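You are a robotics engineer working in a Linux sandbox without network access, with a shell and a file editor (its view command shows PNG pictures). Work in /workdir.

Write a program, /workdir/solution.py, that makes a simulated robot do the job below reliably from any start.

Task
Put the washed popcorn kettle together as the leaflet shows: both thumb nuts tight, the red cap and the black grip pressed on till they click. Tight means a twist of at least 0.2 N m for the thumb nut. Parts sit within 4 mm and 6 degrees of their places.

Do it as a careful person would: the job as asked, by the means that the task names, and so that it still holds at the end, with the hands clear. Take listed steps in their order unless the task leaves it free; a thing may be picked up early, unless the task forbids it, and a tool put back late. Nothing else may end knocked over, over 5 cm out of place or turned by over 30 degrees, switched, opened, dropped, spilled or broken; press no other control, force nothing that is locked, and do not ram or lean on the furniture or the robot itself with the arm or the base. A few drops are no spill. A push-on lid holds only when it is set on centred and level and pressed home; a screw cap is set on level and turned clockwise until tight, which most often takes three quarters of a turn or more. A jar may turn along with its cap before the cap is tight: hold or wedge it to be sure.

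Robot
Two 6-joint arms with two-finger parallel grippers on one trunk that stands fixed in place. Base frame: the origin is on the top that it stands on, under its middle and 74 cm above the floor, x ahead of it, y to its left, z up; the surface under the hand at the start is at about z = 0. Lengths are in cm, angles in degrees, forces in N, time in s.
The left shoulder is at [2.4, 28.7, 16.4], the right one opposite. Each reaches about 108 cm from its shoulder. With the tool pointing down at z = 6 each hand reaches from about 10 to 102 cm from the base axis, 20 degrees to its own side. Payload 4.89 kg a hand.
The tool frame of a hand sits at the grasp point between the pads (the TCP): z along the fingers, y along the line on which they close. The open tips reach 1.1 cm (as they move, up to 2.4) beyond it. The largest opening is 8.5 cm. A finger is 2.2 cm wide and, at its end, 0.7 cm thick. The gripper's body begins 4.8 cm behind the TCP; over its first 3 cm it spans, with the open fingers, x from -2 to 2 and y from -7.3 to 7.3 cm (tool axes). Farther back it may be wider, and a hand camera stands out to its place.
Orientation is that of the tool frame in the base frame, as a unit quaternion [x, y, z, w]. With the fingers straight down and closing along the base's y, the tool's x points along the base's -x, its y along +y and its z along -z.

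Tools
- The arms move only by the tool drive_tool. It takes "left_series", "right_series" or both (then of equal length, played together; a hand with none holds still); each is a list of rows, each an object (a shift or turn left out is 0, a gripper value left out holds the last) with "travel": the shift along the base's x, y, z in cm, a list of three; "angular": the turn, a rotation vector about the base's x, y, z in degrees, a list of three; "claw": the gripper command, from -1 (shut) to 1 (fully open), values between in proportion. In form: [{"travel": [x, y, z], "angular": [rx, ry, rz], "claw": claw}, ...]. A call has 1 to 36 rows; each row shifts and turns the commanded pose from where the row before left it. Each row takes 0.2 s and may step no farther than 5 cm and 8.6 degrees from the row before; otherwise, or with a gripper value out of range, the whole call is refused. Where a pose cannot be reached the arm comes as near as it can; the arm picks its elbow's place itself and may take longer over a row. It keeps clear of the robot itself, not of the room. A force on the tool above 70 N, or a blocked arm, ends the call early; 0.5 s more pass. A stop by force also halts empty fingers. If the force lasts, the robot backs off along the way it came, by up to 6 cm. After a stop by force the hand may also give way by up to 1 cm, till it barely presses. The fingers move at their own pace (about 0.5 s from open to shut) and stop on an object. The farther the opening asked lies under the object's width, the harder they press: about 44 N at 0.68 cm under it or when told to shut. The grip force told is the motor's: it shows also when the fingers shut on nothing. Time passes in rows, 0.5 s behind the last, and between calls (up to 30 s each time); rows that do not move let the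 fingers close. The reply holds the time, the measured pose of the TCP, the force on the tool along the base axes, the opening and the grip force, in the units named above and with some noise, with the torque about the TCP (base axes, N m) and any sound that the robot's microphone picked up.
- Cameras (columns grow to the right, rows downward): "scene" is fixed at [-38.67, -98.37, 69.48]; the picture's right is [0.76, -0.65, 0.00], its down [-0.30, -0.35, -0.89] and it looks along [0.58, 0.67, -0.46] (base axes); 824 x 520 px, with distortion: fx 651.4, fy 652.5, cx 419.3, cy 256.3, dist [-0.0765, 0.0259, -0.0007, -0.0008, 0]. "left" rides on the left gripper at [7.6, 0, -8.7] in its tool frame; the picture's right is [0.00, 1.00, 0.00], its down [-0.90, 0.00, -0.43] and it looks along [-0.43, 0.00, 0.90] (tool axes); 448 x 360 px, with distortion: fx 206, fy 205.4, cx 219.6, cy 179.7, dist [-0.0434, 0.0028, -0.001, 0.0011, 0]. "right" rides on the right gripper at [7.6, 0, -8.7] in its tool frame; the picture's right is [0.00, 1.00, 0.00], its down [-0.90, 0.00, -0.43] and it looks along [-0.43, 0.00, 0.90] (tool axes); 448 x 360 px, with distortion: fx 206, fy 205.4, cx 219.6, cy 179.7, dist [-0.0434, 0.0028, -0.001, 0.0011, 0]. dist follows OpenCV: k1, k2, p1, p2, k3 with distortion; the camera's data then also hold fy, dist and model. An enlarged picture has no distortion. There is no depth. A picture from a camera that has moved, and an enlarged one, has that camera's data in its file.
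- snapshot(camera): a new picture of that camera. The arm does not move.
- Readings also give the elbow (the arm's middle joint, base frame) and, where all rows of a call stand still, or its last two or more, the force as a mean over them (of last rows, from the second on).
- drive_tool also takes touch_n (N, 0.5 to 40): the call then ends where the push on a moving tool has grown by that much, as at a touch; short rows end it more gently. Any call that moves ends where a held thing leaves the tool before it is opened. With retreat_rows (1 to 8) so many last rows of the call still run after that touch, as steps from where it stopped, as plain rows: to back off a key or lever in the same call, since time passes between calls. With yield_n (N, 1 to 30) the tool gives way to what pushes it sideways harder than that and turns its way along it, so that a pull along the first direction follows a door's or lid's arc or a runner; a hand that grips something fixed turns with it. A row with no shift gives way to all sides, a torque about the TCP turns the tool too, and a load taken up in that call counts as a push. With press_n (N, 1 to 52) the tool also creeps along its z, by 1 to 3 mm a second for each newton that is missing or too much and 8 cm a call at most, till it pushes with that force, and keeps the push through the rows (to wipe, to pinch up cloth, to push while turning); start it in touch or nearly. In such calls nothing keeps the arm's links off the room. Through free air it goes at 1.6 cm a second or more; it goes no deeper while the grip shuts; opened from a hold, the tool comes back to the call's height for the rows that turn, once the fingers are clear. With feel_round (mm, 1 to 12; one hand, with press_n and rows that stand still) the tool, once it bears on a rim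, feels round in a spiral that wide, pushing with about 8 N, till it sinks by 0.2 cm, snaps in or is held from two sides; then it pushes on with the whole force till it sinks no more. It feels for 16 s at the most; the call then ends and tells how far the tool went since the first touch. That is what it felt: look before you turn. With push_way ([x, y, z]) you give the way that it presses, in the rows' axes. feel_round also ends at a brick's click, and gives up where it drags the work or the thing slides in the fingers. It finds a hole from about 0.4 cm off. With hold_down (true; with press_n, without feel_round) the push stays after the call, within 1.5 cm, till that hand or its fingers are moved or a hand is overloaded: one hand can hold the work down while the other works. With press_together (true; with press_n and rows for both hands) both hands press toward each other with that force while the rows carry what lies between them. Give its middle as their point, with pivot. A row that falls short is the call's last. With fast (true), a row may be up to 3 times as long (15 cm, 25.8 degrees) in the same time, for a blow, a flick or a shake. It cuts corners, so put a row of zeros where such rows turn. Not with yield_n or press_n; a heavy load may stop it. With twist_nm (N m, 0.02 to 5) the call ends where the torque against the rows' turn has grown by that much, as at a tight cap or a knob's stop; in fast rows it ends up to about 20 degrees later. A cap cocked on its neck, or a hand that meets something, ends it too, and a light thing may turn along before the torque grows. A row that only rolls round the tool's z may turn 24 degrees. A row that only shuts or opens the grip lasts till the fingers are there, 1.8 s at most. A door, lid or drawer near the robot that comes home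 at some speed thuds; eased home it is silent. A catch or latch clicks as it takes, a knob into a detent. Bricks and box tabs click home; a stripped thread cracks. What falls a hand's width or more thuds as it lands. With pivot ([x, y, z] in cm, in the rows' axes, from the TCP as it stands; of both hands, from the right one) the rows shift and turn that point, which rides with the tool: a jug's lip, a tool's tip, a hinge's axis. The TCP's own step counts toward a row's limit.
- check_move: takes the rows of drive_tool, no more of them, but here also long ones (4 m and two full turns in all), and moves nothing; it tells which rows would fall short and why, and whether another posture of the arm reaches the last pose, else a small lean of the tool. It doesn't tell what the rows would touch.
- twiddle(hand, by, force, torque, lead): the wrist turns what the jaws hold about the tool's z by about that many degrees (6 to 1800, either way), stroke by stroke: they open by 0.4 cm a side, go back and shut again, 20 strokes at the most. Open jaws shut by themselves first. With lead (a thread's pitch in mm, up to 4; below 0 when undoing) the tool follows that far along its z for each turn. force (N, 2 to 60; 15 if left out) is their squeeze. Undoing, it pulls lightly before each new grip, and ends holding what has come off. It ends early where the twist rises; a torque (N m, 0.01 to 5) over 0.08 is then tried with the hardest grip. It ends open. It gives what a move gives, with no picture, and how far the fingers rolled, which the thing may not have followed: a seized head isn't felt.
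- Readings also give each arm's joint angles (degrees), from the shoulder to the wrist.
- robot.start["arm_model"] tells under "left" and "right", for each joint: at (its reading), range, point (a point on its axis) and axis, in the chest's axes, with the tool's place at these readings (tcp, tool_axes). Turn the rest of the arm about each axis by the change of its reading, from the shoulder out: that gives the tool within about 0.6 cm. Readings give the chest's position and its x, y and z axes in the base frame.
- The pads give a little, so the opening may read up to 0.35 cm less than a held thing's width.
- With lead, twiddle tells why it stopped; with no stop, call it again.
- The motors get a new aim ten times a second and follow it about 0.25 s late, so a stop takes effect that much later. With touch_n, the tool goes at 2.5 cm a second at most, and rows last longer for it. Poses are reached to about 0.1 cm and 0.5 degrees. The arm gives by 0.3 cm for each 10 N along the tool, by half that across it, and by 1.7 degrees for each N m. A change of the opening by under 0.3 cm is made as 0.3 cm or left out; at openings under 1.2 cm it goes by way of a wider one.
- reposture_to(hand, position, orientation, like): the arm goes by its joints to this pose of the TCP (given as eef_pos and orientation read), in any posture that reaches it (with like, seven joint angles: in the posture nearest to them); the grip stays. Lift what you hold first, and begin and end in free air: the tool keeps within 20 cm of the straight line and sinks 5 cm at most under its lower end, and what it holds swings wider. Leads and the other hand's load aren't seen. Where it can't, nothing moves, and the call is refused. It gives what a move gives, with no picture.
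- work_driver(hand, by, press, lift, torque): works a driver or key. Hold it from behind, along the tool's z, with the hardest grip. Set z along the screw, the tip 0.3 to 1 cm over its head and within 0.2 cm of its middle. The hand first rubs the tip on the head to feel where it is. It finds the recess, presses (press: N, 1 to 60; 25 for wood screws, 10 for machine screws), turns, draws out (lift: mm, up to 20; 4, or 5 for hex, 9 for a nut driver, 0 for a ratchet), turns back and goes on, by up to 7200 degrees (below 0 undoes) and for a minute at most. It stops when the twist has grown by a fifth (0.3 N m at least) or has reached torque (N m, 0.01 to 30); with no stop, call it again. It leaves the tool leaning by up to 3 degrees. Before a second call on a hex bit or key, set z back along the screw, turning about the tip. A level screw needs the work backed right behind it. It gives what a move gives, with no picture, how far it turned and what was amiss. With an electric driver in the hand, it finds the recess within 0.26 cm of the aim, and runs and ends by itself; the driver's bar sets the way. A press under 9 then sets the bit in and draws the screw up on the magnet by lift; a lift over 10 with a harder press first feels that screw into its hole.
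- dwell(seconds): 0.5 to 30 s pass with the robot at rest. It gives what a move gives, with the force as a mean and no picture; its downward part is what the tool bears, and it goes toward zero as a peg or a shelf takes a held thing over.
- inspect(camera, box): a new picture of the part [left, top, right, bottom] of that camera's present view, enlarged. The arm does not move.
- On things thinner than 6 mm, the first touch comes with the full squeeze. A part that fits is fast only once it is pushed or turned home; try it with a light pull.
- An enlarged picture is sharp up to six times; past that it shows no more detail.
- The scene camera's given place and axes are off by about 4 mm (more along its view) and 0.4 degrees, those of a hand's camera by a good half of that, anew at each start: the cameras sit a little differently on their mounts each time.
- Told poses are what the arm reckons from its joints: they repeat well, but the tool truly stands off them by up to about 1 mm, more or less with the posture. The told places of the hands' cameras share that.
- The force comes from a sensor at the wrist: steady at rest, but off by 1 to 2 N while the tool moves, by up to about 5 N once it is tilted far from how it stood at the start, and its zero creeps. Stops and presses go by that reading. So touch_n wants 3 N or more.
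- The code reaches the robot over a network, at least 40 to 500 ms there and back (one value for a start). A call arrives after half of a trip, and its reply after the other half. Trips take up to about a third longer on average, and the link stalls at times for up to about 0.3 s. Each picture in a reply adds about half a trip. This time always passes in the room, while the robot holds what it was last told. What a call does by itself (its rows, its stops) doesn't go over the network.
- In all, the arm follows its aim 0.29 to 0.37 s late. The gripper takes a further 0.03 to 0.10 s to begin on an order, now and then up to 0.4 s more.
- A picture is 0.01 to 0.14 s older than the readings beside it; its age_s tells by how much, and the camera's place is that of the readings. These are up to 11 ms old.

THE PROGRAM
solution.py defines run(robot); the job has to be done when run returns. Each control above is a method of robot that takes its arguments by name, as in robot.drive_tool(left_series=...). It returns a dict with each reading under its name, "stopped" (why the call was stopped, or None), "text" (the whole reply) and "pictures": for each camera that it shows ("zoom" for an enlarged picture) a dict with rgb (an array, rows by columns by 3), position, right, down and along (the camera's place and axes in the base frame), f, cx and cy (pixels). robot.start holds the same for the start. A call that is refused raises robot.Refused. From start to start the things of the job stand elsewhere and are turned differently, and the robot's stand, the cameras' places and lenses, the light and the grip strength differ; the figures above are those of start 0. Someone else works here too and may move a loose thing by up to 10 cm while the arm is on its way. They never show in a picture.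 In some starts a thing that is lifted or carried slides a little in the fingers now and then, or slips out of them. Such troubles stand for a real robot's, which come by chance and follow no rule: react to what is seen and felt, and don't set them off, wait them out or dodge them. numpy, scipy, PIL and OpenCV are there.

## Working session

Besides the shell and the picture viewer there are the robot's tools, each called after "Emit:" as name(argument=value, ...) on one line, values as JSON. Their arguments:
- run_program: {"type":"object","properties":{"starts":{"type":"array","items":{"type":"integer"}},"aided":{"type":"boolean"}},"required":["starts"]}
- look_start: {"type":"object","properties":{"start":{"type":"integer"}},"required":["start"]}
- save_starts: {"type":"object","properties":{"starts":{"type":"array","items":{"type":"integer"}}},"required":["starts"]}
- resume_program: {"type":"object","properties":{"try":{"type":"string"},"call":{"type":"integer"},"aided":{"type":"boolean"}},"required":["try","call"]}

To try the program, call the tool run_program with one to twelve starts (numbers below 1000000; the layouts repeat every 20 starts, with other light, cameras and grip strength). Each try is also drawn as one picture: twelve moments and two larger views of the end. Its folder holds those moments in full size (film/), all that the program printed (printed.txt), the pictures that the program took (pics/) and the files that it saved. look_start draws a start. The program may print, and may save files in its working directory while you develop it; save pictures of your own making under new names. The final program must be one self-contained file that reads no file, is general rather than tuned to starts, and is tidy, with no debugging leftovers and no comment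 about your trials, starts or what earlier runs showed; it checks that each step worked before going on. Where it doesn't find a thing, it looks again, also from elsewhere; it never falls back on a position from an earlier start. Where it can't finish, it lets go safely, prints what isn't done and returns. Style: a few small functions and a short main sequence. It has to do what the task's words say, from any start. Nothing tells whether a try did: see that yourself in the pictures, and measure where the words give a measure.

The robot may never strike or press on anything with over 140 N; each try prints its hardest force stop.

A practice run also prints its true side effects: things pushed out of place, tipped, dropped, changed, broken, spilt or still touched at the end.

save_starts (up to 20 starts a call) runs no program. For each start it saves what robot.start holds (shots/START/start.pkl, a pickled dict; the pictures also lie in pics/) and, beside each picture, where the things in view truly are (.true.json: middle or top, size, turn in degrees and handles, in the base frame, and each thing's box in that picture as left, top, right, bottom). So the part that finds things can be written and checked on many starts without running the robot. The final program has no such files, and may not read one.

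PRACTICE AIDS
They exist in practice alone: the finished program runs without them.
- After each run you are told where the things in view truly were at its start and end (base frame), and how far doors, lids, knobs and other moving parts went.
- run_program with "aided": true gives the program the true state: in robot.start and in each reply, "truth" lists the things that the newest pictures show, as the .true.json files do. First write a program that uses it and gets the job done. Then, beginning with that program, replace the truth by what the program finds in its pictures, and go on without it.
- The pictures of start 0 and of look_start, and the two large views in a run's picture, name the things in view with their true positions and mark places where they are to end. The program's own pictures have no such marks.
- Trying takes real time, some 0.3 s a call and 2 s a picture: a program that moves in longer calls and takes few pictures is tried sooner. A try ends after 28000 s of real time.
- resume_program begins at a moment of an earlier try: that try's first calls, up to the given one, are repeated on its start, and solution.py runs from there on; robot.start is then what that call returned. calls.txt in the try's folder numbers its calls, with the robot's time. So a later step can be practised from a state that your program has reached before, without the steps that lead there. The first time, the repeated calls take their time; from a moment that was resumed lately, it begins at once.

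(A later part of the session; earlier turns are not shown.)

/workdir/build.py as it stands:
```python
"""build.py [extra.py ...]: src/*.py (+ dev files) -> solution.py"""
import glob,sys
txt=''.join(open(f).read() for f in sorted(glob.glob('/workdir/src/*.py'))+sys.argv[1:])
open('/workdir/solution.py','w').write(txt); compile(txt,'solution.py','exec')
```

```bash
cd /workdir && cat src/f_arm.py src/g_looking.py
```

```text
# ---------------------------------------------------------------- free space

class Space:
    """The free space of an arm at some opening, with a load (points in the tool's frame) and its partner at some pose."""

    def __init__(self, arm, opening, partner_tool, ignore=(), load=()):
        self.arm, room, partner = arm, arm.room, arm.partner
        things = [thing for thing in room.things if thing.pose is not None and thing is not arm.part and thing not in ignore]
        self.obstacles = cKDTree(np.vstack([STAND] + [apply(thing.pose, thing.kind.cloud) for thing in things]))
        self.partner = np.concatenate(partner.balls(partner.joints([partner_tool]), hand_balls(FULL_OPENING)), 1)
        self.hand = np.vstack([hand_balls(opening), *[(*point, 0.1, 3.5) for point in load]])

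    def gaps(self, joints):
        """For each posture the free space round each ball of the arm, and how much of it each ball should have."""
        upper, fore, wrist, hand = self.arm.balls(joints, self.hand)
        balls = np.concatenate([upper[:, 6:], fore, wrist, hand], 1)
        x, y, z, radius = balls.transpose(2, 0, 1)
        nearest = self.obstacles.query(balls[..., :3], distance_upper_bound=10)[0]
        free = np.min([nearest, z + 0.4, self.arm.room.wall - y, np.maximum(TABLE[1][0] - x, z - 25)], 0) - radius
        free = np.minimum(free, gap_between(balls, self.partner) - 2)
        outer, own = wrist.shape[1] + len(self.hand), len(self.hand)
        free[:, -outer:] = np.minimum(free[:, -outer:], gap_between(balls[:, -outer:], upper) - 1.5)
        free[:, -own:] = np.minimum(free[:, -own:], gap_between(hand, fore))
        return free, np.concatenate([np.full(free.shape[1] - own, 2.5), self.hand[:, 4]])


def strain(arm, stages, opening, ignore=()):
    """For each of a set of tool poses, given at several stages: a cost of crowding and awkwardness; inf if it won't do."""
    joints = np.array([arm.joints(tools) for tools in stages])
    space, cost = Space(arm, opening, arm.partner.park, ignore), np.full(joints.shape[1], np.inf)
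    fine = np.isfinite(joints).all((0, 2))
    crowding = np.max([1 - np.divide(*space.gaps(stage[fine])).min(1) for stage in joints], 0).clip(0)
    off_middle = np.abs(joints[0, fine] - JOINT_RANGE.mean(0)) / np.ptp(JOINT_RANGE, axis=0) * 2
    cost[fine] = np.where(crowding < 0.85, crowding, np.inf) + 0.1 * (off_middle ** 4).sum(1) + 0.004 * np.abs(joints[0, fine, 0])
    return cost + lean(stages[0])


def lean(tools):
    return 0.4 * np.arccos(np.clip(-tools[:, 2, 2], -1, 1)) ** 2


def leg(a, b):
    """Postures on the straight line from a to b, close enough together to be checked."""
    return np.linspace(a, b, int(np.abs((b - a) / JOINT_STEP).max()) + 2)


def ways(arm, goal):
    """Ways to the goal as lists of tool poses, shortest first; only near their ends may they be as tight as those are."""
    cloud = arm.part.kind.cloud if arm.part else ()
    space = Space(arm, arm.opening, arm.partner.tool, load=apply(arm.hold, cloud[::len(cloud) // 50 + 1]) if arm.part else ())
    ends = np.array([arm.aim, goal])
    stops = arm.joints([*ends, arm.park, *[lift(end, by) for end in ends for lift in (raised, backed) for by in (4, 8, 14, 22)]])
    if np.isnan(stops[:2]).any():
        return
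    at_ends, need = space.gaps(stops[:2])

    def is_free(joints):
        tools = arm.tools(joints)
        away = norm(tools[:, None, :3, 3] - ends[:, :3, 3], axis=2, keepdims=True)
        allowed = np.minimum((at_ends - 0.2 + 0.1 * away).min(1), np.maximum(need, 2))
        return (space.gaps(joints)[0] >= allowed).all(1) & (tools[:, 2, 3] > ends[:, 2, 3].min() - 4)

    stops, random = stops[np.isfinite(stops).all(1)], np.random.default_rng(0)
    mixes = np.einsum("ijk,ijl->ik", random.choice(stops, (400, 2)), random.dirichlet((0.5, 0.5), 400)[..., None])
    stops = np.vstack([stops, np.clip(mixes + random.normal(0, 9 * JOINT_STEP, (400, 6)), *(JOINT_RANGE + [[5], [-5]]))])
    stops = np.vstack([stops[:2], stops[2:][is_free(stops[2:])]])
    lengths, checked = norm((stops[:, None] - stops) / JOINT_STEP, axis=2) + 5, set()
    while len(checked) < 500:
        total, before = dijkstra(lengths, indices=1, return_predecessors=True)
        if np.isinf(total[0]):
            return
        legs = [(0, before[0])]
        while legs[-1][1] != 1:
            legs.append((legs[-1][1], before[legs[-1][1]]))
        for i, j in sorted(set(legs) - checked):
            checked.add((i, j))
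            if not is_free(leg(stops[i], stops[j])).all():
                lengths[i, j] = lengths[j, i] = np.inf
                break
        else:
            yield [*arm.tools(np.vstack([leg(stops[i], stops[j])[::-2][::-1] for i, j in legs])[:-1]), goal]
            lengths[tuple(np.transpose(legs)[::-1])] += 100


# ---------------------------------------------------------------- an arm

PARKS = {"right": pointing((38, -62, 46)), "left": pointing((42, 36, 46), -20)}


class Arm:
    """One arm with its readings, its load and its camera."""

    def __init__(self, room, side):
        self.room, self.side, self.park = room, side, PARKS[side]
        self.mirror = np.diag([1, -1 if side == "left" else 1, 1, 1])
        self.bias = np.eye(4)       # correction of the arm's told poses
        self.mount = np.eye(4)      # correction of its camera's place in the hand
        self.wood = np.zeros(2)     # the table's chroma in its last wide picture
        self.part = None            # the thing in the hand
        self.hold = None            # its pose in the tool's frame
        self.seen = None            # the same, as the camera alone would have it
        self.read(room.robot.start)
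        self.aim, self.lens = self.tool, room.robot.start["pictures"][side]
        self.lens_mount = inv(self.tool) @ told_pose(self.lens)

    @property
    def partner(self):
        return next(arm for arm in self.room.arms if arm is not self)

    @property
    def parked(self):
        return norm(step_between(self.tool, self.park)[0]) < 2

    def joints(self, tools):
        return joints_for(self.mirror @ np.array(tools) @ self.mirror)

    def tools(self, joints):
        return self.mirror @ linkage(joints)[0] @ self.mirror

    def balls(self, joints, hand):
        """Upper arm, forearm, wrist and hand as balls in the base frame."""
        tools, links = linkage(joints)
        tools = self.mirror @ tools @ self.mirror
        places = hand[:, :3] @ tools[:, :3, :3].transpose(0, 2, 1) + tools[:, None, :3, 3]
        return [link @ self.mirror for link in links] + [np.insert(places, 3, hand[:, 3], axis=2)]

    def read(self, reply):
        place, turn = reply[f"{self.side}_eef_pos"], Rotation.from_quat(reply[f"{self.side}_orientation"])
        self.tool, self.opening = self.bias @ pose(place, turn.as_rotvec(degrees=True)), reply[f"{self.side}_width"]
        self.room.heard += reply.get("heard") or ""
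        return reply["stopped"]

    def series(self, steps):
        return {f"{self.side}_series": [{"travel": list(map(float, shift)), "angular": list(map(float, turn))} for shift, turn in steps]}

    def drive(self, steps, **options):
        """Play rows, each a shift and a turn; tells why they were stopped, if they were."""
        return self.read(self.room.robot.drive_tool(**self.series(steps), **options))

    def move(self, *stops, pace=4.5, **options):
        """Go in straight lines through these tool poses, at so many cm a row; tells whether it got there."""
        steps = []
        for a, b in zip((self.aim,) + stops, stops):
            shift, turn = step_between(a, b)
            count = int(np.ceil(max(norm(shift) / pace, norm(turn) / 8.4, 0.01)))
            steps += [(shift / count, turn / count)] * count
        stopped = any(self.drive(steps[first:first + 36], **options) for first in range(0, len(steps), 36))
        arrived = not stopped and norm(step_between(self.tool, stops[-1])[0]) < 1.5
        self.aim = stops[-1] if arrived else self.tool
        return arrived

    def settle(self, goal):
        """Go to a near pose and take out what the arm is still off by."""
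        self.move(goal, goal, pace=1.5)
        for _ in range(3):
            shift, turn = step_between(self.tool, goal)
            if norm(shift) > 1 or (norm(shift) < 0.05 and norm(turn) < 0.6):
                break
            self.drive([(shift, turn * (0.6 < norm(turn) < 5)), STILL])

    def travel(self, goal, *then):
        """Go to the goal clear of everything, and only if the arm could go on from there through the further poses."""
        if goal is not self.park and not self.partner.parked:
            self.partner.travel(self.partner.park)
        for way in islice(ways(self, goal), 4):
            stops = [self.aim, *way[:-1:len(way) // 30 + 1], goal, *then]
            if "every row is in reach" in self.room.robot.check_move(**self.series(map(step_between, stops, stops[1:])))["text"]:
                if not self.move(*way):
                    raise Trouble(f"the {self.side} arm was stopped on its way")
                return
        raise NoWay(f"the {self.side} arm has no free way")

    def jaws(self, opening):
        claw = float(np.clip(2 * opening / FULL_OPENING - 1, -1, 1))
        self.read(self.room.robot.drive_tool(**{f"{self.side}_series": [{"claw": claw}]}))

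    def in_view(self, points):
        """Where the camera has these points (pixels, without distortion) and how far off."""
        seen = apply(inv(self.tool @ self.lens_mount @ self.mount), points)
        return self.lens["f"] * seen[:, :2] / np.maximum(seen[:, 2:], 1) + (self.lens["cx"], self.lens["cy"]), seen[:, 2]

    def picture(self, around=None):
        """A picture from the hand's camera: the whole view, or enlarged round these points."""
        if around is None:
            data = self.room.robot.snapshot(camera=self.side)["pictures"][self.side]
            self.wood = wood_in(data["rgb"])
        else:
            uv, size = self.in_view(around)[0], np.array(self.lens["rgb"].shape[1::-1])
            half = size / 2 * np.clip(1.1 * (np.ptp(uv, axis=0) / size).max(), 1 / 6, 1)
            middle = np.clip((uv.min(0) + uv.max(0)) / 2, half, size - half)
            box = [int(round(edge)) for edge in (*(middle - half), *(middle + half))]
            data = self.room.robot.inspect(camera=self.side, box=box)["pictures"]["zoom"]
        picture = Picture(data, self.bias @ told_pose(data) @ self.mount, self.wood)
        for corners in finger_blocks(self.opening):
            picture.hide(apply(self.tool, corners))
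        return picture


class Room:
    """The robot and what it knows of its table."""

    def __init__(self, robot):
        self.robot, self.things, self.heard = robot, [], ""
        self.wall = 57.0            # as near as it can be to the left arm, till it is seen
        self.arms = [Arm(self, side) for side in ("right", "left")]

    def expect(self, *kinds):
        self.things += [Thing(kind) for kind in kinds]
        return self.things[-len(kinds):]


# ---------------------------------------------------------------- going to things and looking at them

HOVER = 7.0                         # how far a hand stays back to look before it goes in
OVERVIEWS = [("right", pointing((56, -42, 40), 0, 25)), ("right", pointing((42, -16, 36), 0, 25)),
             ("left", pointing((56, 14, 36), 0, 25)), ("left", pointing((44, 36, 38), 0, 25)),
             ("left", pointing((38, 28, 24), 0, 50)), ("right", pointing((38, -28, 24), 0, 50)),
             ("left", pointing((42, 16, 36), 0, 25)), ("left", pointing((30, 0, 26), 0, 45)),
             ("right", pointing((36, -8, 26), 25, 50)), ("right", pointing((40, -48, 28), 0, 35)),
             ("right", pointing((30, -66, 28), -30, 50)), ("right", pointing((50, -20, 32), 90, 25))]


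def choices(room, tools, opening, ignore=(), extra=0, usable=lambda arm, tool: True):
    """Arms with one of these tool poses that they are free to go into and out of; best first, and no two alike."""
    stages = [tools, backed(tools, HOVER / 2), backed(tools, HOVER), raised(tools, 3)]
    costs = np.array([strain(arm, stages, opening, ignore) + extra + 0.1 * arm.parked for arm in room.arms])
    given = []
    for side, index in zip(*np.unravel_index(np.argsort(costs, None)[:np.isfinite(costs).sum()], costs.shape)):
        arm, tool = room.arms[side], tools[index]
        if all(other is not arm or norm(step_between(tool, that)[1]) > 40 for other, that in given) and usable(arm, tool):
            given.append((arm, tool))
            yield arm, tool


def visits(options, opening):
    """Go to hover before each of these choices that there is a way to."""
    for arm, tool in islice(options, 6):
        with suppress(NoWay):
            if abs(arm.opening - opening) > 0.3:
                arm.jaws(opening)
            arm.travel(backed(tool, HOVER), tool)
            yield arm, tool


def approach(options, opening):
    for visit in visits(options, opening):
        return visit
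    raise Trouble("no hand gets to it")


def widened(frame, points, margin):
    return np.vstack([apply(frame, points) + shift for shift in margin * np.vstack([np.eye(3), -np.eye(3)])])


def on_table(thing):
    return lowest(thing.kind, thing.pose) < 1.8


def look_closely(arm, thing):
    """Correct a resting thing's pose from an enlarged picture; tells whether it was there."""
    kind, picture = thing.kind, arm.picture(widened(thing.pose, thing.kind.cloud, 1))
    if on_table(thing):
        frame, found = identify(kind, picture, flat(*middle_of(kind, thing.pose)[:2], 0, yaw_of(thing.pose)), 0.8, [thing.pose])
    else:
        frame, found = refine(kind, picture, thing.pose, 0.8, 45)
    if found > kind.sure:
        thing.pose = frame
    return found > kind.sure


def sight(room, thing):
    """Look closely at a thing: from where a hand is if that will do, else from further sides."""
    middle = middle_of(thing.kind, thing.pose)
    for arm in room.arms:
        (uv,), (depth,) = arm.in_view([middle])
        if 8 < depth < 28 and (np.abs(uv - (220, 130)) < (150, 100)).all() and look_closely(arm, thing):
            return True
    top = apply(thing.pose, thing.kind.cloud)[:, 2].max()
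    tools = np.array([pointing((*middle[:2], top + 4), yaw, 10) for yaw in range(0, 360, 30)])
    return any(look_closely(arm, thing) for arm, _ in islice(visits(choices(room, tools, 6), 6), 3))


def unclaimed(room, picture):
    """The picture without the robot's feet and the things that are known already."""
    for radius, at in ((5.5, (-3, 0)), (7, SHOULDER[:2]), (7, SHOULDER[:2] * (1, -1))):
        picture.hide(drum(radius, 0, 14, at))
    for thing in room.things:
        for piece in thing.kind.pieces if thing.pose is not None and thing.kind.outline else ():
            picture.hide(widened(thing.pose, piece, 0.2))
    return picture


def spot(arm, picture, thing):
    """Seek a thing in a wide picture, and make sure of it and of how it lies in an enlarged one."""
    kind = thing.kind
    for guess in islice(guesses(kind, unclaimed(arm.room, picture)), 3):
        enlarged = unclaimed(arm.room, arm.picture(widened(guess @ centred(kind, kind.rests[0]), kind.cloud, 2)))
        frame, found = identify(kind, enlarged, guess, max(1.2, np.ptp(kind.cloud) / 14))
        if found > 0.65:
            thing.pose = thing.home = frame
            return


def find(room, things, views=OVERVIEWS):
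    """Look over the table from one view after another till all these things are found."""
    for side, tool in views:
        with suppress(NoWay):
            arm = next(arm for arm in room.arms if arm.side == side)
            arm.jaws(FULL_OPENING)
            arm.travel(tool)
            picture = arm.picture()
            for thing in things:
                if thing.pose is None:
                    spot(arm, picture, thing)
        if all(thing.pose is not None for thing in things):
            return
    raise Trouble("not found: " + ", ".join(thing.kind.name for thing in things if thing.pose is None))


def calibrate(arm, shell):
    """Correct a hand's camera from views all round the empty shell; gives the shell's pose as this arm has it."""
    spots = [drum(6.6, 2, 2)] + [block((-1.5,) * 3, (1.5,) * 3, 9) + at for at in ((*STUDS[0], 11.5), (*STUDS[1], 11.5), (*PEG, 8))]
    pictures = []
    for yaw in (0, 90, -90, 180):
        with suppress(NoWay):
            arm.travel(pointing((*shell.pose[:2, 3], 17), yaw))
            pictures += [arm.picture(apply(shell.pose, points)) for points in spots]
    if len(pictures) < 3 * len(spots):
        raise Trouble(f"the {arm.side} arm can't go round the shell")
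    before = pictures[0].pose
    frame, found = fit(shell_outline, pictures, shell.pose, (0.5, 0.5, 0.05, 0, 0, 1), (0.25, 0.12, 0.06, 0.03, 0.015),
                       camera_play=(0.3, 0.3, 0.3, 0.4, 0.4, 0.4, 0.5))
    if found < 0.83:
        raise Trouble("the shell is not where it was seen")
    arm.mount = arm.mount @ inv(before) @ pictures[0].pose
    return frame


def agree_on(room, shell):
    """Find the shell anew from straight above, and bring both hands' cameras to agree on it."""
    right, left = room.arms
    for _ in range(3):
        overhead, shell.pose = ("right", pointing((*shell.pose[:2, 3], 36), 0, 25)), None
        find(room, [shell], [overhead, *OVERVIEWS])
        with suppress(Trouble):
            by_left = calibrate(left, shell)
            shell.pose = calibrate(right, shell)
            left.bias = shell.pose @ inv(by_left)
            left.tool, left.aim = left.bias @ left.tool, left.bias @ left.aim
            return
    raise Trouble("the hands' cameras do not agree on the shell")


def survey(room, shell, leaflet, bar):
    """Find the wall, the shell, and then all other things."""
    for arm in room.arms:
        arm.move(raised(arm.aim, max(42 - arm.aim[2, 3], 0)))
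    for arm in room.arms:
        arm.travel(arm.park)
    room.wall = table_edge(room.arms[1].picture()) + 4.5
    find(room, [shell, leaflet])
    agree_on(room, shell)
    find(room, room.things)
    room.things.append(Thing(REST, flat(*bar.pose[:2, 3], 0, yaw_of(bar.pose))))
```

```bash
cd /workdir && cat src/h_hands.py src/i_steps.py
```

```text
# ---------------------------------------------------------------- taking, carrying and setting down

FREE = (0.3, 0.3, 0.3, 3, 3, 3)     # the play of a held thing's pose
HOPS = sorted((np.array([0.12 * (i + j / 2), 0.104 * j, 0]) for i in range(-2, 3) for j in range(-2, 3)), key=norm)[:19]


@dataclass
class Seat:
    """Where a thing is to rest, with the heights above that at which it meets something that it must slip over or into."""
    place: np.ndarray
    entries: tuple = ()
    guide: np.ndarray = None        # the pose of what it meets first, if that may stand off the place

    @property
    def rise(self):
        return max(self.entries, default=1) + 4

    def places(self, kind):
        return np.array([self.place @ flat(yaw=yaw) for yaw in range(0, 360, kind.period or 15)])


def holds(arm, kind):
    return max(kind.width - 0.5, kind.width / 2) < arm.opening < kind.width + 0.35


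def open_for(kind):
    return kind.width + 1.6


def tip_height(kind, tools):
    """How low the fingertips come at each tool pose, open or shut on a thing of this kind."""
    corners = np.vstack([oblong(1.1, opening / 2 + 0.7, fingertip(opening)) for opening in (kind.width, open_for(kind))])
    return (tools[:, 2, :3] @ corners.T).min(1) + tools[:, 2, 3]


def placings(arm, thing, hold, seat):
    """The poses at its seat that an arm, so holding a thing, is free to give it; best first."""
    places = seat.places(thing.kind)
    places = places[tip_height(thing.kind, places @ inv(hold)) > -0.2]
    tools = places @ inv(hold)
    cost = strain(arm, [tools, raised(tools, seat.rise), backed(tools, HOVER)], thing.kind.width + 1, [thing])
    return places[np.argsort(cost)[:np.isfinite(cost).sum()]]


def grasp_options(room, thing, frame, seat):
    """Arms and tool poses that take a thing lying at this pose and can bring it to the seat."""
    kind, tools = thing.kind, frame @ thing.kind.grasps
    at_seat = np.min([np.where(tip_height(kind, there) > 0.05, lean(there), np.inf) for there in seat.places(kind)[:, None] @ kind.grasps], 0)
    fine = (tip_height(kind, tools) > 0.05) & (at_seat < 1.5) & (lean(tools) < 0.6)
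    return list(islice(choices(room, tools[fine], open_for(kind), [thing], (at_seat + 0.2 * tip_height(kind, tools))[fine],
                               lambda arm, tool: len(placings(arm, thing, inv(tool) @ frame, seat))), 5))


def open_spots(room, thing):
    """A few spots on the table that are far from all other things and near to this one."""
    spots = grid(((26, -50), (53, 33)), 2).reshape(-1, 3)
    others = np.vstack([apply(other.pose, other.kind.cloud) for other in room.things if other is not thing])
    merit = np.minimum(cKDTree(others[:, :2]).query(spots[:, :2])[0], 14) - 0.05 * norm(spots - thing.pose[:3, 3], axis=1)
    for _ in range(4):
        best = spots[merit.argmax()]
        merit[norm(spots - best, axis=1) < 10] = -np.inf
        yield best


def moves(room, thing, seat):
    """Where a thing may go next, with the options for taking it there.

    First comes its seat, then a way of lying on the open table from which it can go to its seat, then any other.
    """
    kind, second_best = thing.kind, []
    stagings = [flat(*spot, yaw) @ centred(kind, rest) for rest in kind.rests if lowest(kind, rest) < 0.5
                for spot in open_spots(room, thing) for yaw in ([0] if turns_freely(kind, rest) else range(0, 360, 45))]
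    for goal in [seat, *map(Seat, stagings)]:
        options = grasp_options(room, thing, thing.pose, goal)
        if options and (goal is seat or grasp_options(room, thing, goal.place, seat)):
            yield goal, options
        elif options and apart(goal.place, thing.pose) > 5:
            second_best.append((goal, options))
    yield from second_best


def next_move(room, thing, seat, skip):
    """The best of those moves, passing over so many options that have been tried."""
    ranked = list(islice(((goal, options[i:]) for goal, options in moves(room, thing, seat) for i in range(min(len(options), 3))), skip + 1))
    if not ranked:
        raise Trouble("no hand gets to it")
    return ranked[skip % len(ranked)]


def close_on(arm, thing, tool):
    """Go in, shut the fingers on a thing and see how it lies in them; tells whether they have it."""
    if not arm.move(tool, touch_n=8):
        return False
    arm.settle(tool)
    arm.jaws(0)
    outline, pictures = thing.kind.outline, [arm.picture(widened(thing.pose, thing.kind.cloud, 0.4))]
    frame, found = fit(outline, pictures, thing.pose, (0.2, 0.2, 0, 0, 0, 3))
    if found > 0.4 and holds(arm, thing.kind):
        arm.part, arm.hold, arm.seen = thing, inv(arm.tool) @ frame, inv(arm.tool) @ fit(outline, pictures, frame, FREE)[0]
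    return arm.part is thing


def take(thing, options):
    """Pick a thing up by the first of these options that there is a way to."""
    kind, before = thing.kind, thing.pose
    arm, planned = approach(options, open_for(kind))
    if not look_closely(arm, thing):
        thing.pose = None
        raise Trouble("it is not where it was seen")
    if on_table(thing):
        thing.home = thing.pose
    if norm((thing.pose - before)[:3, 2]) + abs((thing.pose - before)[2, 3]) > 0.35:
        raise Trouble("it lies otherwise than it seemed")
    alike = kind.grasps[np.isclose(kind.grasps[:, 2], (inv(before) @ planned)[2]).all(1)]
    tool = min(thing.pose @ alike, key=lambda other: norm(step_between(planned, other)))
    arm.move(backed(tool, HOVER))
    if not close_on(arm, thing, tool):
        arm.jaws(open_for(kind))
        arm.move(backed(arm.aim, HOVER), pace=1.5)
        raise Trouble("the fingers did not get it")
    if not arm.move(raised(arm.aim, 3 if on_table(thing) else 17 - thing.pose[2, 3]), pace=1.5):
        raise Trouble("it could not be lifted")
    return arm


def has_slid(arm):
    """Look whether the held thing has moved in the fingers, and if so note how it lies in them now."""
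    kind, before = arm.part.kind, arm.tool @ arm.seen
    picture = arm.picture(widened(before, kind.cloud, 0.4))
    now, found = fit(kind.outline, [picture], before, FREE)
    if found < 0.6:
        picture = arm.picture(widened(before, kind.cloud, 3))
        starts = [arm.tool @ pose((0, 0, 1.5), (0, angle, 0)) @ flat(z=-1.5) @ arm.seen for angle in range(-20, 21, 4)]
        now, found = fit(kind.outline, [picture], slide(kind.outline, picture, starts, 3, 0.12, arm.tool[:3, ::2].T), FREE)
    if found < 0.6 or not holds(arm, kind):
        raise Trouble("it has slid too far in the fingers")
    moved = norm(picture.project(apply(now, kind.cloud)) - picture.project(apply(before, kind.cloud)), axis=1)
    if np.median(moved) < 0.06 * picture.pixels_per_cm(middle_of(kind, now)):
        return False
    arm.hold, arm.seen = inv(arm.tool) @ now @ inv(arm.seen) @ arm.hold, inv(arm.tool) @ now
    return True


def sink(arm, height):
    """Go straight down to a height, pushing lightly for as long as that helps; tells how far above it the tool stays."""
    for touch in (4, 6, 6, 6, 6):
        before = arm.tool[2, 3]
        if arm.move(raised(arm.aim, height - arm.aim[2, 3]), pace=0.25, touch_n=touch) or before - arm.tool[2, 3] < 0.03:
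            break
    return arm.tool[2, 3] - height


def thread(arm, tool, entry):
    """Get past an entry above this tool pose, hopping sideways where it is held up; gives the hop that did it."""
    held_up = not arm.move(raised(tool, entry + 0.5), touch_n=5)
    for hop in HOPS:
        if not holds(arm, arm.part.kind):
            break
        if held_up:
            arm.move(raised(arm.aim, 0.5))
        arm.settle(raised(shifted(tool, hop), arm.aim[2, 3] - tool[2, 3]))
        held_up = sink(arm, tool[2, 3] + max(entry - 0.7, 0.25)) > 0.12
        if not held_up:
            return hop
    return None


def lower(arm, place, seat):
    """Lower the held thing through its entries till it bears on its seat; tells whether it got there."""
    tool = place @ inv(arm.hold)
    aside = np.zeros(3) if seat.guide is None else (seat.guide - place)[:3, 3] * (1, 1, 0)
    for entry in seat.entries:
        hop = thread(arm, shifted(tool, aside), entry)
        if hop is None:
            return False
        tool, aside = shifted(tool, hop), np.zeros(3)
    return 0.2 < sink(arm, tool[2, 3] - 0.6) < 1.6 and holds(arm, arm.part.kind)


def release(arm, place):
    thing, arm.part = arm.part, None
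    thing.pose = place
    if on_table(thing):
        thing.home = place
    arm.jaws(thing.kind.width + 1)
    arm.move(backed(arm.aim, HOVER), pace=1.5)


def hover(arm, seat):
    """Bring the held thing over its seat; gives the pose that it is to have there."""
    for place in placings(arm, arm.part, arm.hold, seat)[:4]:
        with suppress(NoWay):
            arm.travel(raised(place, seat.rise) @ inv(arm.hold), place @ inv(arm.hold))
            return place
    raise Trouble("there is no way to its seat")


def set_down(arm, seat):
    """Put the held thing on its seat and let go; if it slips out on the last bit, it may well be there too."""
    for _ in range(7):
        place = hover(arm, seat)
        level = arm.aim[2, 3]
        if not has_slid(arm):
            if lower(arm, place, seat) or not holds(arm, arm.part.kind):
                return release(arm, seat.place)
            arm.move(raised(arm.aim, level - arm.aim[2, 3]), pace=1.5)
    raise Trouble("it does not go onto its seat")


def put_back(arm):
    """Set what a hand still holds down where it came from; if it has dropped out, it counts as lost near the hand."""
    thing = arm.part
    for _ in range(2):
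        with suppress(Trouble):
            if holds(arm, thing.kind):
                place = hover(arm, Seat(raised(thing.home, 2)))
                sink(arm, arm.aim[2, 3] - 8.5)
                return release(arm, raised(place, -2))
    if holds(arm, thing.kind):
        raise Trouble(f"the {thing.kind.name} can't be put back")
    arm.part, thing.pose, thing.home = None, None, arm.tool


# ---------------------------------------------------------------- the steps

def mark_on(room, thing, kind=None, at=(0, 0)):
    """The pose on the table's level of a thing, or of a feature of it, from a close look."""
    mark = Thing(kind or thing.kind, thing.pose @ flat(*at))
    if not sight(room, mark):
        if on_table(mark):
            thing.pose = None
        raise Trouble(f"the {mark.kind.name} is not to be seen")
    return flat(*mark.pose[:2, 3], 0, yaw_of(mark.pose))


def between(left, right):
    """The level pose midway between two marks, with its y toward the first."""
    across = left[:2, 3] - right[:2, 3]
    return flat(*(left + right)[:2, 3] / 2, 0, np.degrees(np.arctan2(-across[0], across[1])))


def confirm(room, thing):
    """See that a thing sits where it was set."""
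    place = thing.pose
    if not sight(room, thing):
        thing.pose = None
        raise Trouble("it is not on its seat")
    if apart(thing.pose, place) > 0.35 or (thing.kind.period > 90 and abs(yaw_of(inv(place) @ thing.pose)) > 4):
        raise Trouble("it sits askew")


def recover(room):
    """Empty the hands, and find again what is lost, looking first where it was last."""
    for arm in room.arms:
        if arm.part:
            put_back(arm)
    for thing in room.things:
        if thing.pose is None:
            find(room, [thing], sorted(OVERVIEWS[:6], key=lambda view: apart(view[1], thing.home)) + OVERVIEWS[6:])


def fit_on(room, thing, find_seat):
    """Bring a thing to its seat; try again after a trouble, and in another way after two."""
    room.heard, troubles = "", 0
    for _ in range(14):
        try:
            seat, options = next_move(room, thing, find_seat() if on_table(thing) else Seat(thing.home), troubles // 2)
            set_down(take(thing, options), seat)
            if not on_table(thing):
                return confirm(room, thing)
        except Trouble as trouble:
            print(f"{thing.kind.name}: {trouble}")
            troubles += 1
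            recover(room)
    raise Trouble(f"the {thing.kind.name} could not be fitted")


def screw_down(room, nut):
    """Turn a nut that sits on its stud's thread till the twist has risen; tells whether it is down and tight."""
    tools = nut.pose @ grasps(NUT.width, 0.4, tilts=(0,))
    arm, tool = approach(choices(room, tools, open_for(NUT), [nut]), open_for(NUT))
    stop = ""
    if arm.move(tool, touch_n=8):
        arm.settle(tool)
        stops = (arm.read(room.robot.twiddle(hand=arm.side, by=1800, force=15, torque=0.3, lead=1)) for _ in range(5))
        stop = next(filter(None, stops), "")
        nut.pose = raised(nut.pose, max(arm.tool[2, 3] - tool[2, 3], NUT_HOME - nut.pose[2, 3]))
    arm.aim = arm.tool
    arm.jaws(open_for(NUT))
    arm.move(backed(arm.aim, HOVER), pace=1.5)
    return "torque asked for" in stop and nut.pose[2, 3] < NUT_HOME + 0.25


def press_home(room, thing):
    """Press on a thing's top with shut fingertips, harder and harder; tells whether it has clicked."""
    top = apply(thing.pose, thing.kind.cloud)[:, 2].max() + fingertip(0)
    tools = np.array([pointing((*thing.pose[:2, 3], top), yaw) for yaw in range(0, 360, 30)])
    arm, tool = approach(choices(room, tools, 0, [thing]), 0)
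    arm.settle(raised(tool, 1.5))
    if sink(arm, top - 1) > 0.2:
        for force in range(16, 53, 4):
            if "snap" not in room.heard:
                arm.drive([STILL] * 8, press_n=force)
    arm.aim = arm.tool
    arm.move(raised(arm.aim, HOVER), pace=0.7)
    return "snap" in room.heard


def fasten(room, thing, action):
    if not any(action(room, thing) for _ in range(3)):
        raise Trouble(f"the {thing.kind.name} could not be fastened")


def steps_for(room):
    """The things that the survey must know, and the leaflet's steps: each a part, how to find its seat, and how to fasten it."""
    shell, leaflet, pot, bar, *lids, stirrer, grip, gear = room.expect(SHELL, LEAFLET, POT, BAR, LID, LID, STIRRER, GRIP, GEAR)
    nuts, (cap, bush), spacers = room.expect(NUT, NUT), room.expect(CAP, BUSH), room.expect(SPACER, SPACER)

    def stud(at):
        return mark_on(room, shell, STUD, at)

    def shaft():
        return mark_on(room, stirrer, SHAFT)

    def lid_seat(yaw):
        return Seat(between(*[mark_on(room, nut) for nut in nuts]) @ flat(z=9.7, yaw=yaw), (0.9,))

    return (shell, leaflet, bar), [
        (pot, lambda: Seat(raised(mark_on(room, shell), 2.2), (6.8, 4.8)), None),
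        (stirrer, lambda: Seat(raised(mark_on(room, pot), 2.5), (7.9, 2.3)), None),
        *[(spacer, lambda at=at: Seat(raised(stud(at), 9.0), (3.3,)), None) for spacer, at in zip(spacers, STUDS)],
        (bar, lambda: Seat(raised(between(*map(stud, STUDS)), 10.6), (4.5, 1.72), guide=shaft()), None),
        *[(nut, lambda at=at: Seat(raised(stud(at), NUT_HOME + 0.58), (0.64,)), screw_down) for nut, at in zip(nuts, STUDS)],
        *[(lid, lambda yaw=yaw: lid_seat(yaw), None) for lid, yaw in zip(lids, (0, 180))],
        (bush, lambda: Seat(raised(shaft(), 11.1), (4.0,)), None),
        (gear, lambda: Seat(raised(shaft(), 12.5), (2.6,)), None),
        (grip, lambda: Seat(raised(mark_on(room, shell, HANDLE_PEG, PEG), 6.9), (2.13,)), press_home),
        (cap, lambda: Seat(raised(shaft(), 14.25), (0.85,)), press_home)]


def stand_clear(room):
    """Set down what is still held, and take both hands away."""
    for arm in sorted(room.arms, key=lambda arm: arm.parked):
        with suppress(Trouble, room.robot.Refused):
            if arm.part:
                put_back(arm)
            arm.travel(arm.park)


def run(robot):
    room = Room(robot)
    landmarks, steps = steps_for(room)
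    try:
        survey(room, *landmarks)
        while steps:
            thing, find_seat, action = steps[0]
            fit_on(room, thing, find_seat)
            if action:
                fasten(room, thing, action)
            steps.pop(0)
        print("The kettle is put together.")
    except (Trouble, robot.Refused) as trouble:
        print(f"Stopped: {trouble}. Not done: {', '.join(step[0].kind.name for step in steps)}.")
    stand_clear(room)
```

```bash
cd /workdir && python3 build.py && cat devr.py devs.py offline.py exp/log.py exp/selfcol.py; ls runs shots | head -100
```

```text
"dev: recorded fits of a run"
exec(open('/workdir/devs.py').read())
KINDS={k.name:k for k in list(globals().values()) if isinstance(k,Kind)}
def recs(run):
    run='/workdir/runs/'+run
    calls=[int(l.split()[0]) for l in open(run+'/calls.txt') if l.split()[0].isdigit() and l.split()[-1] in('snapshot','inspect')]
    files=sorted([f for f in glob.glob(run+'/pics/*.png') if '/000_' not in f],key=lambda f:int(f.split('/')[-1].split('_')[0]))
    M=dict(zip(calls[-len(files):],files)); R=pickle.load(open(run+'/recs.pkl','rb'))
    off=0 if R[0]['n'] in M else min(M)-R[0]['n']
    for r in R: r['file']=M[r['n']+off][:-4]; r['run']=run.split('/')[-1]
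    return R
def pic(r):
    p=Picture(load(r['file']),r['cam'],r['wood'])
    for b in finger_blocks(r['opening']): p.hide(apply(r['tool'],b))
    return p
def overlay(p,outline,frame,text='',gain=None,s=1):
    im=p.data['rgb'].astype(np.float32); im=(255*np.clip(im/(gain or max(np.percentile(im,99),40)),0,1)**.7).astype(np.uint8); im=cv2.resize(im,None,fx=s,fy=s).copy()
    if frame is not None:
        t=Trace(p,outline,frame)
        if len(t.points):
            w,sure=t.nearest_edges(max(.015*t.scale,1.2))
            for uv,k in zip(t.uv,sure): cv2.circle(im,tuple(np.round((uv+.5)*s-.5).astype(int)),1,(0,255,0) if k>.3 else (255,0,0),-1)
    cv2.putText(im,text,(3,14),0,.45,(255,255,0)); return im
def sheet(ims,cols=4,out='/tmp/m.png'):
    ims=ims+[np.zeros_like(ims[0])]*(-len(ims)%cols)
    cv2.imwrite(out,np.vstack([np.hstack(ims[i:i+cols]) for i in range(0,len(ims),cols)])[...,::-1])
def show(rs,cols=4): sheet([overlay(pic(r),KINDS[r['kind']].outline,r['frame'],'%s %d %s %.2f'%(r['run'],r['n'],r['tag'],r['found'])) for r in rs],cols)
"dev: survey data"
exec(open('/workdir/offline.py').read())
from mont import mont
LM=np.array([[0,-.9026,-.4305,7.6],[1,0,0,0],[0,-.4305,.9026,-8.7],[0,0,0,1]])
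def surveys(sel=None):
    for f in sorted(glob.glob('/workdir/runs/00[78]_start*/survey.pkl'),key=lambda f:f.split('start')[1]):
        n=int(f.split('start')[1].split('/')[0])
        if sel and n not in sel: continue
        D=pickle.load(open(f,'rb')); pics=[]; wood={}
        for d in D[1:]:
            side,p=list(d['pictures'].items())[0]; T=told_pose(p)
            wood[side]=wood_in(p['rgb'])
            tool=T@inv(LM); pic=Picture(p,T,wood[side])
            for b in finger_blocks(8.52): pic.hide(apply(tool,b))
            pic.truth=d['truth']; pic.tool=tool; pic.side=side; pics.append(pic)
        yield n,pics,D[0]
def load(path):
    d=json.load(open(path+'.json')); d['rgb']=cv2.imread(path+'.png')[...,::-1].copy(); return d
def wide(run):
    wood={}
    for f in sorted(glob.glob(run+'/pics/*_left.png')+glob.glob(run+'/pics/*_right.png')):
        if '000_' in f: continue
        d=load(f[:-4]); side=f[:-4].split('_')[-1]; wood[side]=wood_in(d['rgb']); T=told_pose(d)
        p=Picture(d,T,wood[side]); p.tool=T@inv(LM); p.side=side; p.name=f.split('/')[-1]; p.wood=wood[side]
        for b in finger_blocks(8.52): p.hide(apply(p.tool,b))
        yield p
"dev: the sources without a robot"
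import glob,pickle,sys,json,time
exec(compile(''.join(open(f).read() for f in sorted(glob.glob('/workdir/src/*_*.py'))),'solution_src','exec'))
np.set_printoptions(suppress=True,linewidth=200,precision=2)
def six(T): return np.concatenate([T[:3,3],Rotation.from_matrix(T[:3,:3]).as_rotvec(degrees=True)]).round(2)
NAMES={'kettle shell':SHELL,'kettle leaflet':LEAFLET,'wooden rest':REST,'inner pot':POT,'stirrer':STIRRER,'spacer':SPACER,'crossbar':BAR,'thumb nut':NUT,'half lid':LID,'shaft bush':BUSH,'drive gear':GEAR,'handle grip':GRIP,'shaft cap':CAP}
def frame_of(n,c,yaw):
    x,y,z=c; f=flat(x,y,0,yaw)
    if n=='kettle shell': return flat(x+2.8,y)
    if n in('kettle leaflet','wooden rest'): return f@flat(yaw=90)
    if n=='crossbar': return f@flat(0,0,1.4,90)
    if n=='half lid': return f@flat(0,4.9,0,-90)
    if n=='handle grip': return f@pose((3.5,0,1.08),(0,-86.4,0))
    return f
LAY=json.load(open('/workdir/layouts.json'))
import pickle,time,traceback
np.set_printoptions(suppress=True,linewidth=200,precision=2)
def six(T): return np.concatenate([T[:3,3],Rotation.from_matrix(T[:3,:3]).as_rotvec(degrees=True)]).round(2)
TN={SHELL:'kettle shell',LEAFLET:'kettle leaflet',POT:'inner pot',STIRRER:'stirrer',SPACER:'spacer',BAR:'crossbar',NUT:'thumb nut',LID:'half lid',BUSH:'shaft bush',GEAR:'drive gear',GRIP:'handle grip',CAP:'shaft cap'}
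class Spy:
    def __init__(s,robot): s.r=robot; s.start=robot.start; s.Refused=robot.Refused; s.n=0; s.t=0; s.truth=[]; s.last={}
    def __getattr__(s,name):
        def call(**k):
            s.n+=1; r=getattr(s.r,name)(**k); s.t=r.get('t',s.t)
            if r.get('truth'): s.truth=r['truth']
            if name=='check_move':
                if 'every row' not in r['text']: say('  check_move:',r['text'][:200])
                return r
            if 'right_force' in r: s.last=r
            if r.get('heard'): say('  HEARD',r['heard'])
            if r['stopped'] and 'as much as was asked' not in r['stopped']: say('  STOPPED',name,r['stopped'][:220])
            if name=='twiddle': say('  twiddle',r.get('fingers rolled'),r.get('strokes'),r[k['hand']+'_eef_pos'],r[k['hand']+'_force'])
            if 'press_n' in k: a='left' if 'left_series' in k else 'right'; say('  press',k['press_n'],r[a+'_eef_pos'],r[a+'_force'],r[a+'_wrist_torque'])
            return r
        return call
SPY=None; RECS=[]; T0=time.time()
def say(*a): print('%3d %4.0f'%(SPY.n,SPY.t),*a)
def true_of(kind,frame):
    c=middle_of(kind,frame); T=[u for u in SPY.truth if u['name']==TN.get(kind)]
    if not T: return ''
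    u=min(T,key=lambda u:norm(u['centre']-c)); return 'true-c %s yaw %s tilt %s'%((u['centre']-c).round(1),u['yaw'],u['tilt'])
def wrap_(name,after,before=None,cls=None):
    f=getattr(cls,name) if cls else globals()[name]
    def g(*a,**k):
        m=before(*a,**k) if before else None
        try: r=f(*a,**k)
        except Trouble as e: say('  !',name,type(e).__name__,e); raise
        if after: after(r,m,*a,**k)
        return r
    setattr(cls,name,g) if cls else globals().__setitem__(name,g)
def _pic(r,m,arm,around=None): r.n,r.tool,r.opening,r.wood,r.side=SPY.n,arm.tool,arm.opening,arm.wood,arm.side
wrap_('picture',_pic,cls=Arm)
def rec(tag,kind,p,frame,res,**k): RECS.append(dict(tag=tag,kind=kind.name,n=p.n,cam=p.pose,tool=p.tool,opening=p.opening,wood=p.wood,start=frame,frame=res[0],found=res[1],truth=SPY.truth,**k))
def _refine(r,m,kind,p,frame,reach,sway):
    rec('refine',kind,p,frame,r,reach=reach); d=step_between(frame,r[0])
    say('   see',p.side[0],kind.name,'%.2f'%r[1],'at',six(r[0])[:3],'yaw %.1f tilt %.0f n %d'%(yaw_of(r[0]),tilt_of(r[0]),len(Trace(p,kind.outline,r[0]).points)),'d',d[0][:2],'%.1f'%d[1][2],true_of(kind,r[0]) if r[1]>.5 else '')
wrap_('refine',_refine)
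KIND={k.outline:k for k in list(TN)}
def _fit(r,m,outline,pics,frame,play,*a,**k):
    if 'camera_play' in k: say('  calib %.2f'%r[1],six(r[0]))
    elif not a and outline in KIND:
        rec('free' if play is FREE else 'shut',KIND[outline],pics[0],frame,r); say('   free' if play is FREE else '   shut','%.2f'%r[1],'w',pics[0].opening,six(inv(frame)@r[0]))
wrap_('fit',_fit)
wrap_('calibrate',lambda r,m,arm,shell: say('  mount',arm.side,six(arm.mount),'%.4f'%np.linalg.det(arm.mount)))
wrap_('table_edge',lambda r,m,p: say('edge',r))
wrap_('travel',lambda r,m,arm,goal,*a: say('  travel',arm.side[0],goal[:3,3].round(),'lean %d'%(180-tilt_of(goal)),'%.0fs'%(SPY.t-m)) if SPY.t-m>9 else 0,lambda *a:SPY.t,cls=Arm)
wrap_('fit_on',None,lambda room,thing,f: say('=====',thing.kind.name,thing.pose[:2,3].round(1),'real %.0f'%(time.time()-T0)))
wrap_('take',lambda r,m,thing,o: say('  took',r.side,'lean %d/%d'%(180-tilt_of(r.tool),180-tilt_of(inv(r.hold))),'hold',six(r.hold)[:3],'w',r.opening))
wrap_('has_slid',lambda r,m,arm: say('  SLID' if r else '  firm',six(inv(m)@arm.hold) if r else '','w',arm.opening),lambda arm:arm.hold)
wrap_('sink',lambda r,m,arm,h: say('    sink %.2f'%r,arm.tool[:3,3],'F',SPY.last[arm.side+'_force'],'calls',SPY.n-m),lambda *a:SPY.n)
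wrap_('thread',lambda r,m,arm,tool,e: say('  thread',e,'hop',r))
wrap_('lower',lambda r,m,arm,place,seat: say('  lower',r,'part-seat',(arm.tool@arm.hold-place)[:3,3]))
for n in ('screw_down','press_home','sight'): wrap_(n,lambda r,m,room,thing,n=n: say(' ',n,thing.kind.name,r) if n!='sight' or not r else 0)
wrap_('next_move',lambda r,m,room,thing,seat,skip: say('  >> STAGING',r[0].place[:2,3],'tilt %.0f -> %.0f'%(tilt_of(thing.pose),tilt_of(r[0].place))) if r[0] is not seat else 0)
for n in ('put_back','find'): wrap_(n,None,lambda *a,n=n: say('  >>',n))
_run=run
def run(robot):
    global SPY
    SPY=Spy(robot)
    try: _run(SPY)
    except Exception: traceback.print_exc()
    pickle.dump(RECS,open('recs.pkl','wb')); say('END real %.0f cpu %.0f'%(time.time()-T0,time.process_time()))
import pickle,re
def run(robot):
    r=robot.start; print(r['text'][:1500])
    robot.snapshot(camera='scene'); robot.snapshot(camera='left'); robot.snapshot(camera='right')
    def tool(r): return pose(r['right_eef_pos'],Rotation.from_quat(r['right_orientation']).as_rotvec(degrees=True))
    def series(T): return [{'travel':list(map(float,s)),'angular':list(map(float,t))} for s,t in map(step_between,T,T[1:])]
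    T=tool(r); print('model joints',joints_for(T[None]))
    r=robot.drive_tool(right_series=[{'travel':[0,0,3]}]*5); print(r['text'][:600]); T=tool(r)
    q0=joints_for(T[None])[0]; q1=joints_for(pointing((42,-42,30))[None])[0]
    r=robot.drive_tool(right_series=series([T,*linkage(np.linspace(q0,q1,37)[1:])[0]])); print(r['text'][:600]); T=tool(r); q0=joints_for(T[None])[0]
    rng=np.random.default_rng(0); D=[]; stand=cKDTree(STAND); hb=hand_balls(2)
    while len(D)<700:
        G=flat(*rng.uniform((-5,-70,2),(50,20,25)),rng.uniform(0,360))@pose(turn=(0,180+rng.choice([0,15,30,45,45,60,90]),0))@flat(yaw=rng.uniform(0,360))
        q=joints_for(G[None])
        if np.isnan(q).any(): continue
        tools,(up,fo,wr)=linkage(q); hand=np.insert(apply(G,hb[:,:3]),3,hb[:,3],axis=1)[None]; outer=np.concatenate([wr,hand],1); al=np.concatenate([fo,outer],1)[0]
        g=min(gap_between(outer,up).min(),gap_between(hand,fo).min()+1.5,(stand.query(al[:,:3])[0]-al[:,3]).min())
        if not -3<g<6: continue
        Q=q0+(q[0]-q0)*np.concatenate([np.linspace(0,.6,15)[1:],np.linspace(.6,1,23)[1:]])[:,None]
        try: t=robot.check_move(right_series=series([T,*linkage(Q)[0]]))['text']
        except robot.Refused as e: continue
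        D.append((Q,t))
    pickle.dump(D,open('selfcol.pkl','wb'))
runs:
002_start0
003_start0
004_start0
005_start0
006_start0
007_start20
007_start21
007_start22
007_start23
007_start24
007_start25
007_start26
007_start27
007_start28
007_start29
008_start30
008_start31
008_start32
008_start33
008_start34
008_start35
008_start36
008_start37
008_start38
008_start39
009_start0
010_start0
011_start0
012_start40
012_start45
013_start40
013_start42
013_start45
014_start42
014_start45
015_start49
016_start56
017_start56
018_start56
019_start56
020_start56
021_start56
022_start42
022_start49
022_start56
023_start60
023_start61
023_start62
024_start63
024_start64
024_start65
024_start66
024_start67
024_start68
025_start69
025_start70
025_start71
025_start72
026_start72

shots:
0
1
10
11
12
13
14
15
16
17
18
19
2
3
4
5
6
7
8
9
```

```bash
cd /workdir && grep -h -i "leaflet" runs/02[2-5]_start*/printed.txt | cut -c1-200 | head -50; ls runs/025_start72 | head; ls runs/025_start72/pics | head -20
```

```text
 13   19    see r leaflet 0.37 at [ 17.24 -71.22   0.  ] yaw -89.8 d [0.14 0.55] 0.2 
 14   19    see r leaflet 0.14 at [ -4.81 -71.34   0.  ] yaw -89.6 d [1.19 0.44] 0.4 
 32   38    see r leaflet 0.53 at [ 63.16 -25.08   0.  ] yaw -6.3 d [ 0.59 -1.27] -1.3 true-c [ 2.7 -1.4  0.1] yaw -92.0 tilt 0
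 33   38    see r leaflet 0.43 at [ 40.06 -71.43   0.  ] yaw -89.9 d [1.26 0.34] 0.1 
 39   45    see r leaflet 0.46 at [ -4.65 -71.24   0.  ] yaw -89.7 d [1.35 0.54] 0.3 
 40   45    see r leaflet 0.47 at [ 15.18 -71.16   0.  ] yaw -89.8 d [-1.22  0.62] 0.2 
 49   60    see l leaflet 0.47 at [34.45 67.01  0.  ] yaw 89.9 d [ 1.25 -0.47] -0.1 
 50   60    see l leaflet 0.38 at [12.03 67.02  0.  ] yaw 90.0 d [ 1.23 -0.46] -0.0 
 56   67    see l leaflet 0.43 at [27.3  67.17  0.  ] yaw 89.9 d [ 1.1  -0.31] -0.1 
 57   67    see l leaflet 0.34 at [ 2.76 67.15  0.  ] yaw 90.1 d [-0.34 -0.33] 0.1 
 62   72    see l leaflet 0.53 at [13.59 67.11  0.  ] yaw 90.2 d [-0.71 -0.37] 0.2 
 67   79    see l leaflet 0.43 at [48.88 67.02  0.  ] yaw 89.9 d [ 0.98 -0.46] -0.1 
 68   79    see l leaflet 0.38 at [25.38 67.04  0.  ] yaw 89.9 d [-0.12 -0.44] -0.1 
 73   85    see l leaflet 0.35 at [-5.46  5.21  0.  ] yaw 86.5 d [-0.47  0.75] 1.5 
 80   99    see r leaflet 0.59 at [ 20.82 -71.1    0.  ] yaw -90.1 d [-1.18 -0.02] -0.1 true-c [41.6 41.5  0.1] yaw -92.0 tilt 0
 81   99    see r leaflet 0.45 at [  1.05 -70.73   0.  ] yaw -92.6 d [1.45 0.35] -2.6 
 87  108    see r leaflet 0.58 at [ 15.27 -71.45   0.  ] yaw -89.9 d [-1.13  0.33] 0.1 true-c [47.1 41.9  0.1] yaw -92.0 tilt 0
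 88  108    see r leaflet 0.23 at [ -4.81 -71.44   0.  ] yaw -90.1 d [1.19 0.34] -0.1 
 93  115    see r leaflet 0.36 at [ 15.2  -71.86   0.  ] yaw -90.2 d [0.2  0.62] -0.2 
 94  115    see r leaflet 0.39 at [5.17 7.68 0.  ] yaw -154.4 d [-0.38  1.16] 0.6 
 99  125    see r leaflet 0.54 at [ 62.42 -25.59   0.  ] yaw -2.4 d [-0.14 -1.09] 2.6 true-c [ 3.5 -0.7  0.1] yaw -92.0 tilt 0
100  125    see r leaflet 0.62 at [ 65.43 -46.22   0.  ] yaw 48.3 d [-0.11 -0.19] -1.7 true-c [-0.7 22.7  0.1] yaw -92.0 tilt 0
100  125   ! find Trouble not found: leaflet, inner pot
TROUBLE not found: leaflet, inner pot
leaflet None
 13   15    see r leaflet 0.07 at [-6.05 46.05  0.  ] yaw 84.1 d [-0.05  0.97] -5.9 
 14   15    see r leaflet 0.49 at [ 54.38 -35.35   0.  ] yaw -21.2 d [ 0.41 -0.16] -1.2 
 33   31    see r leaflet 0.51 at [ 31.19 -76.66   0.  ] yaw -90.0 d [-0.61  0.72] -0.0 true-c [32.7 39.2  0.1] yaw -90.0 tilt 0
 34   31    see r leaflet 0.77 at [ 63.96 -33.99   0.  ] yaw -0.4 d [-0.02 -0.69] -0.4 true-c [ 3.4 -0.   0.1] yaw -90.0 tilt 0
leaflet [ 63.96 -33.99   0.     0.     0.    -0.37]
 13   18    see r leaflet 0.50 at [ 34.32 -65.82   0.  ] yaw -90.2 d [0.42 0.36] -0.2 
 14   18    see r leaflet 0.09 at [-5.69 44.12  0.  ] yaw 87.3 d [0.31 0.44] -2.7 
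 35   31    see r leaflet 0.59 at [ 63.49 -29.78   0.  ] yaw -2.5 d [ 0.23 -1.08] 2.5 true-c [ 3.3 -0.4  0.1] yaw -92.0 tilt 0
 36   31    see r leaflet 0.41 at [ 45.91 -66.47   0.  ] yaw -90.1 d [-0.59  0.41] -0.1 
 47   40    see r leaflet 0.36 at [ -0.54 -66.04   0.  ] yaw -89.5 d [1.26 0.14] 0.5 
 48   40    see r leaflet 0.48 at [ 21.88 -65.95   0.  ] yaw -90.0 d [1.28 0.22] -0.0 
 61   53    see l leaflet 0.09 at [16.99 56.55  0.  ] yaw -78.3 d [ 0.59 -1.17] 11.7 
 62   53    see l leaflet 0.06 at [-7.63 56.56  0.  ] yaw -102.1 d [-1.63 -1.16] -12.1 
 70   60    see l leaflet 0.23 at [30.86 56.42  0.  ] yaw -79.6 d [-0.24 -1.3 ] 10.4 
 71   60    see l leaflet 0.28 at [ 9.08 56.93  0.  ] yaw -102.6 d [ 0.38 -0.79] -12.6 
 77   64    see l leaflet 0.26 at [16.56 56.52  0.  ] yaw -77.6 d [-0.54 -1.2 ] 12.4 
 78   64    see l leaflet 0.17 at [-7.24 56.42  0.  ] yaw -101.4 d [-1.94 -1.3 ] -11.4 
 83   69    see l leaflet 0.03 at [29.2 56.8  0. ] yaw -90.2 d [-1.2  -0.92] -0.2 
 84   69    see l leaflet 0.03 at [53.97 56.76  0.  ] yaw -90.5 d [ 1.17 -0.96] -0.5 
 95   86    see r leaflet 0.76 at [ 22.52 -65.46   0.  ] yaw -90.3 d [1.22 0.02] -0.3 true-c [40.8 32.   0.1] yaw -92.0 tilt 0
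leaflet [ 22.52 -65.46   0.    -0.    -0.   -90.27]
 13   15    see r leaflet 0.82 at [ 62.78 -26.8    0.  ] yaw -5.5 d [0.21 0.5 ] -0.5 true-c [ 3.2 -0.3  0.1] yaw -95.0 tilt 0
 13   16    see r leaflet 0.84 at [ 64.03 -34.07   0.  ] yaw -0.3 d [0.05 0.63] -0.3 true-c [3.4 0.  0.1] yaw -90.0 tilt 0
 13   15    see r leaflet 0.80 at [ 59.67 -24.83   0.  ] yaw -0.9 d [-0.11  0.07] -0.9 true-c [ 3.5 -0.   0.1] yaw -90.0 tilt 0
 13   16    see r leaflet 0.91 at [ 64.39 -38.89   0.  ] yaw 0.6 d [0.42 1.11] -4.4 true-c [3.4 0.4 0.1] yaw -89.0 tilt 0
calls.txt
film
film.png
pics
printed.txt
recs.pkl
solution.py
000_left.json
000_left.png
000_right.json
000_right.png
000_scene.json
000_scene.png
008_left.json
008_left.png
013_right.json
013_right.png
014_zoom.json
014_zoom.png
015_zoom.json
015_zoom.png
016_zoom.json
016_zoom.png
017_zoom.json
017_zoom.png
022_right.json
022_right.png
```

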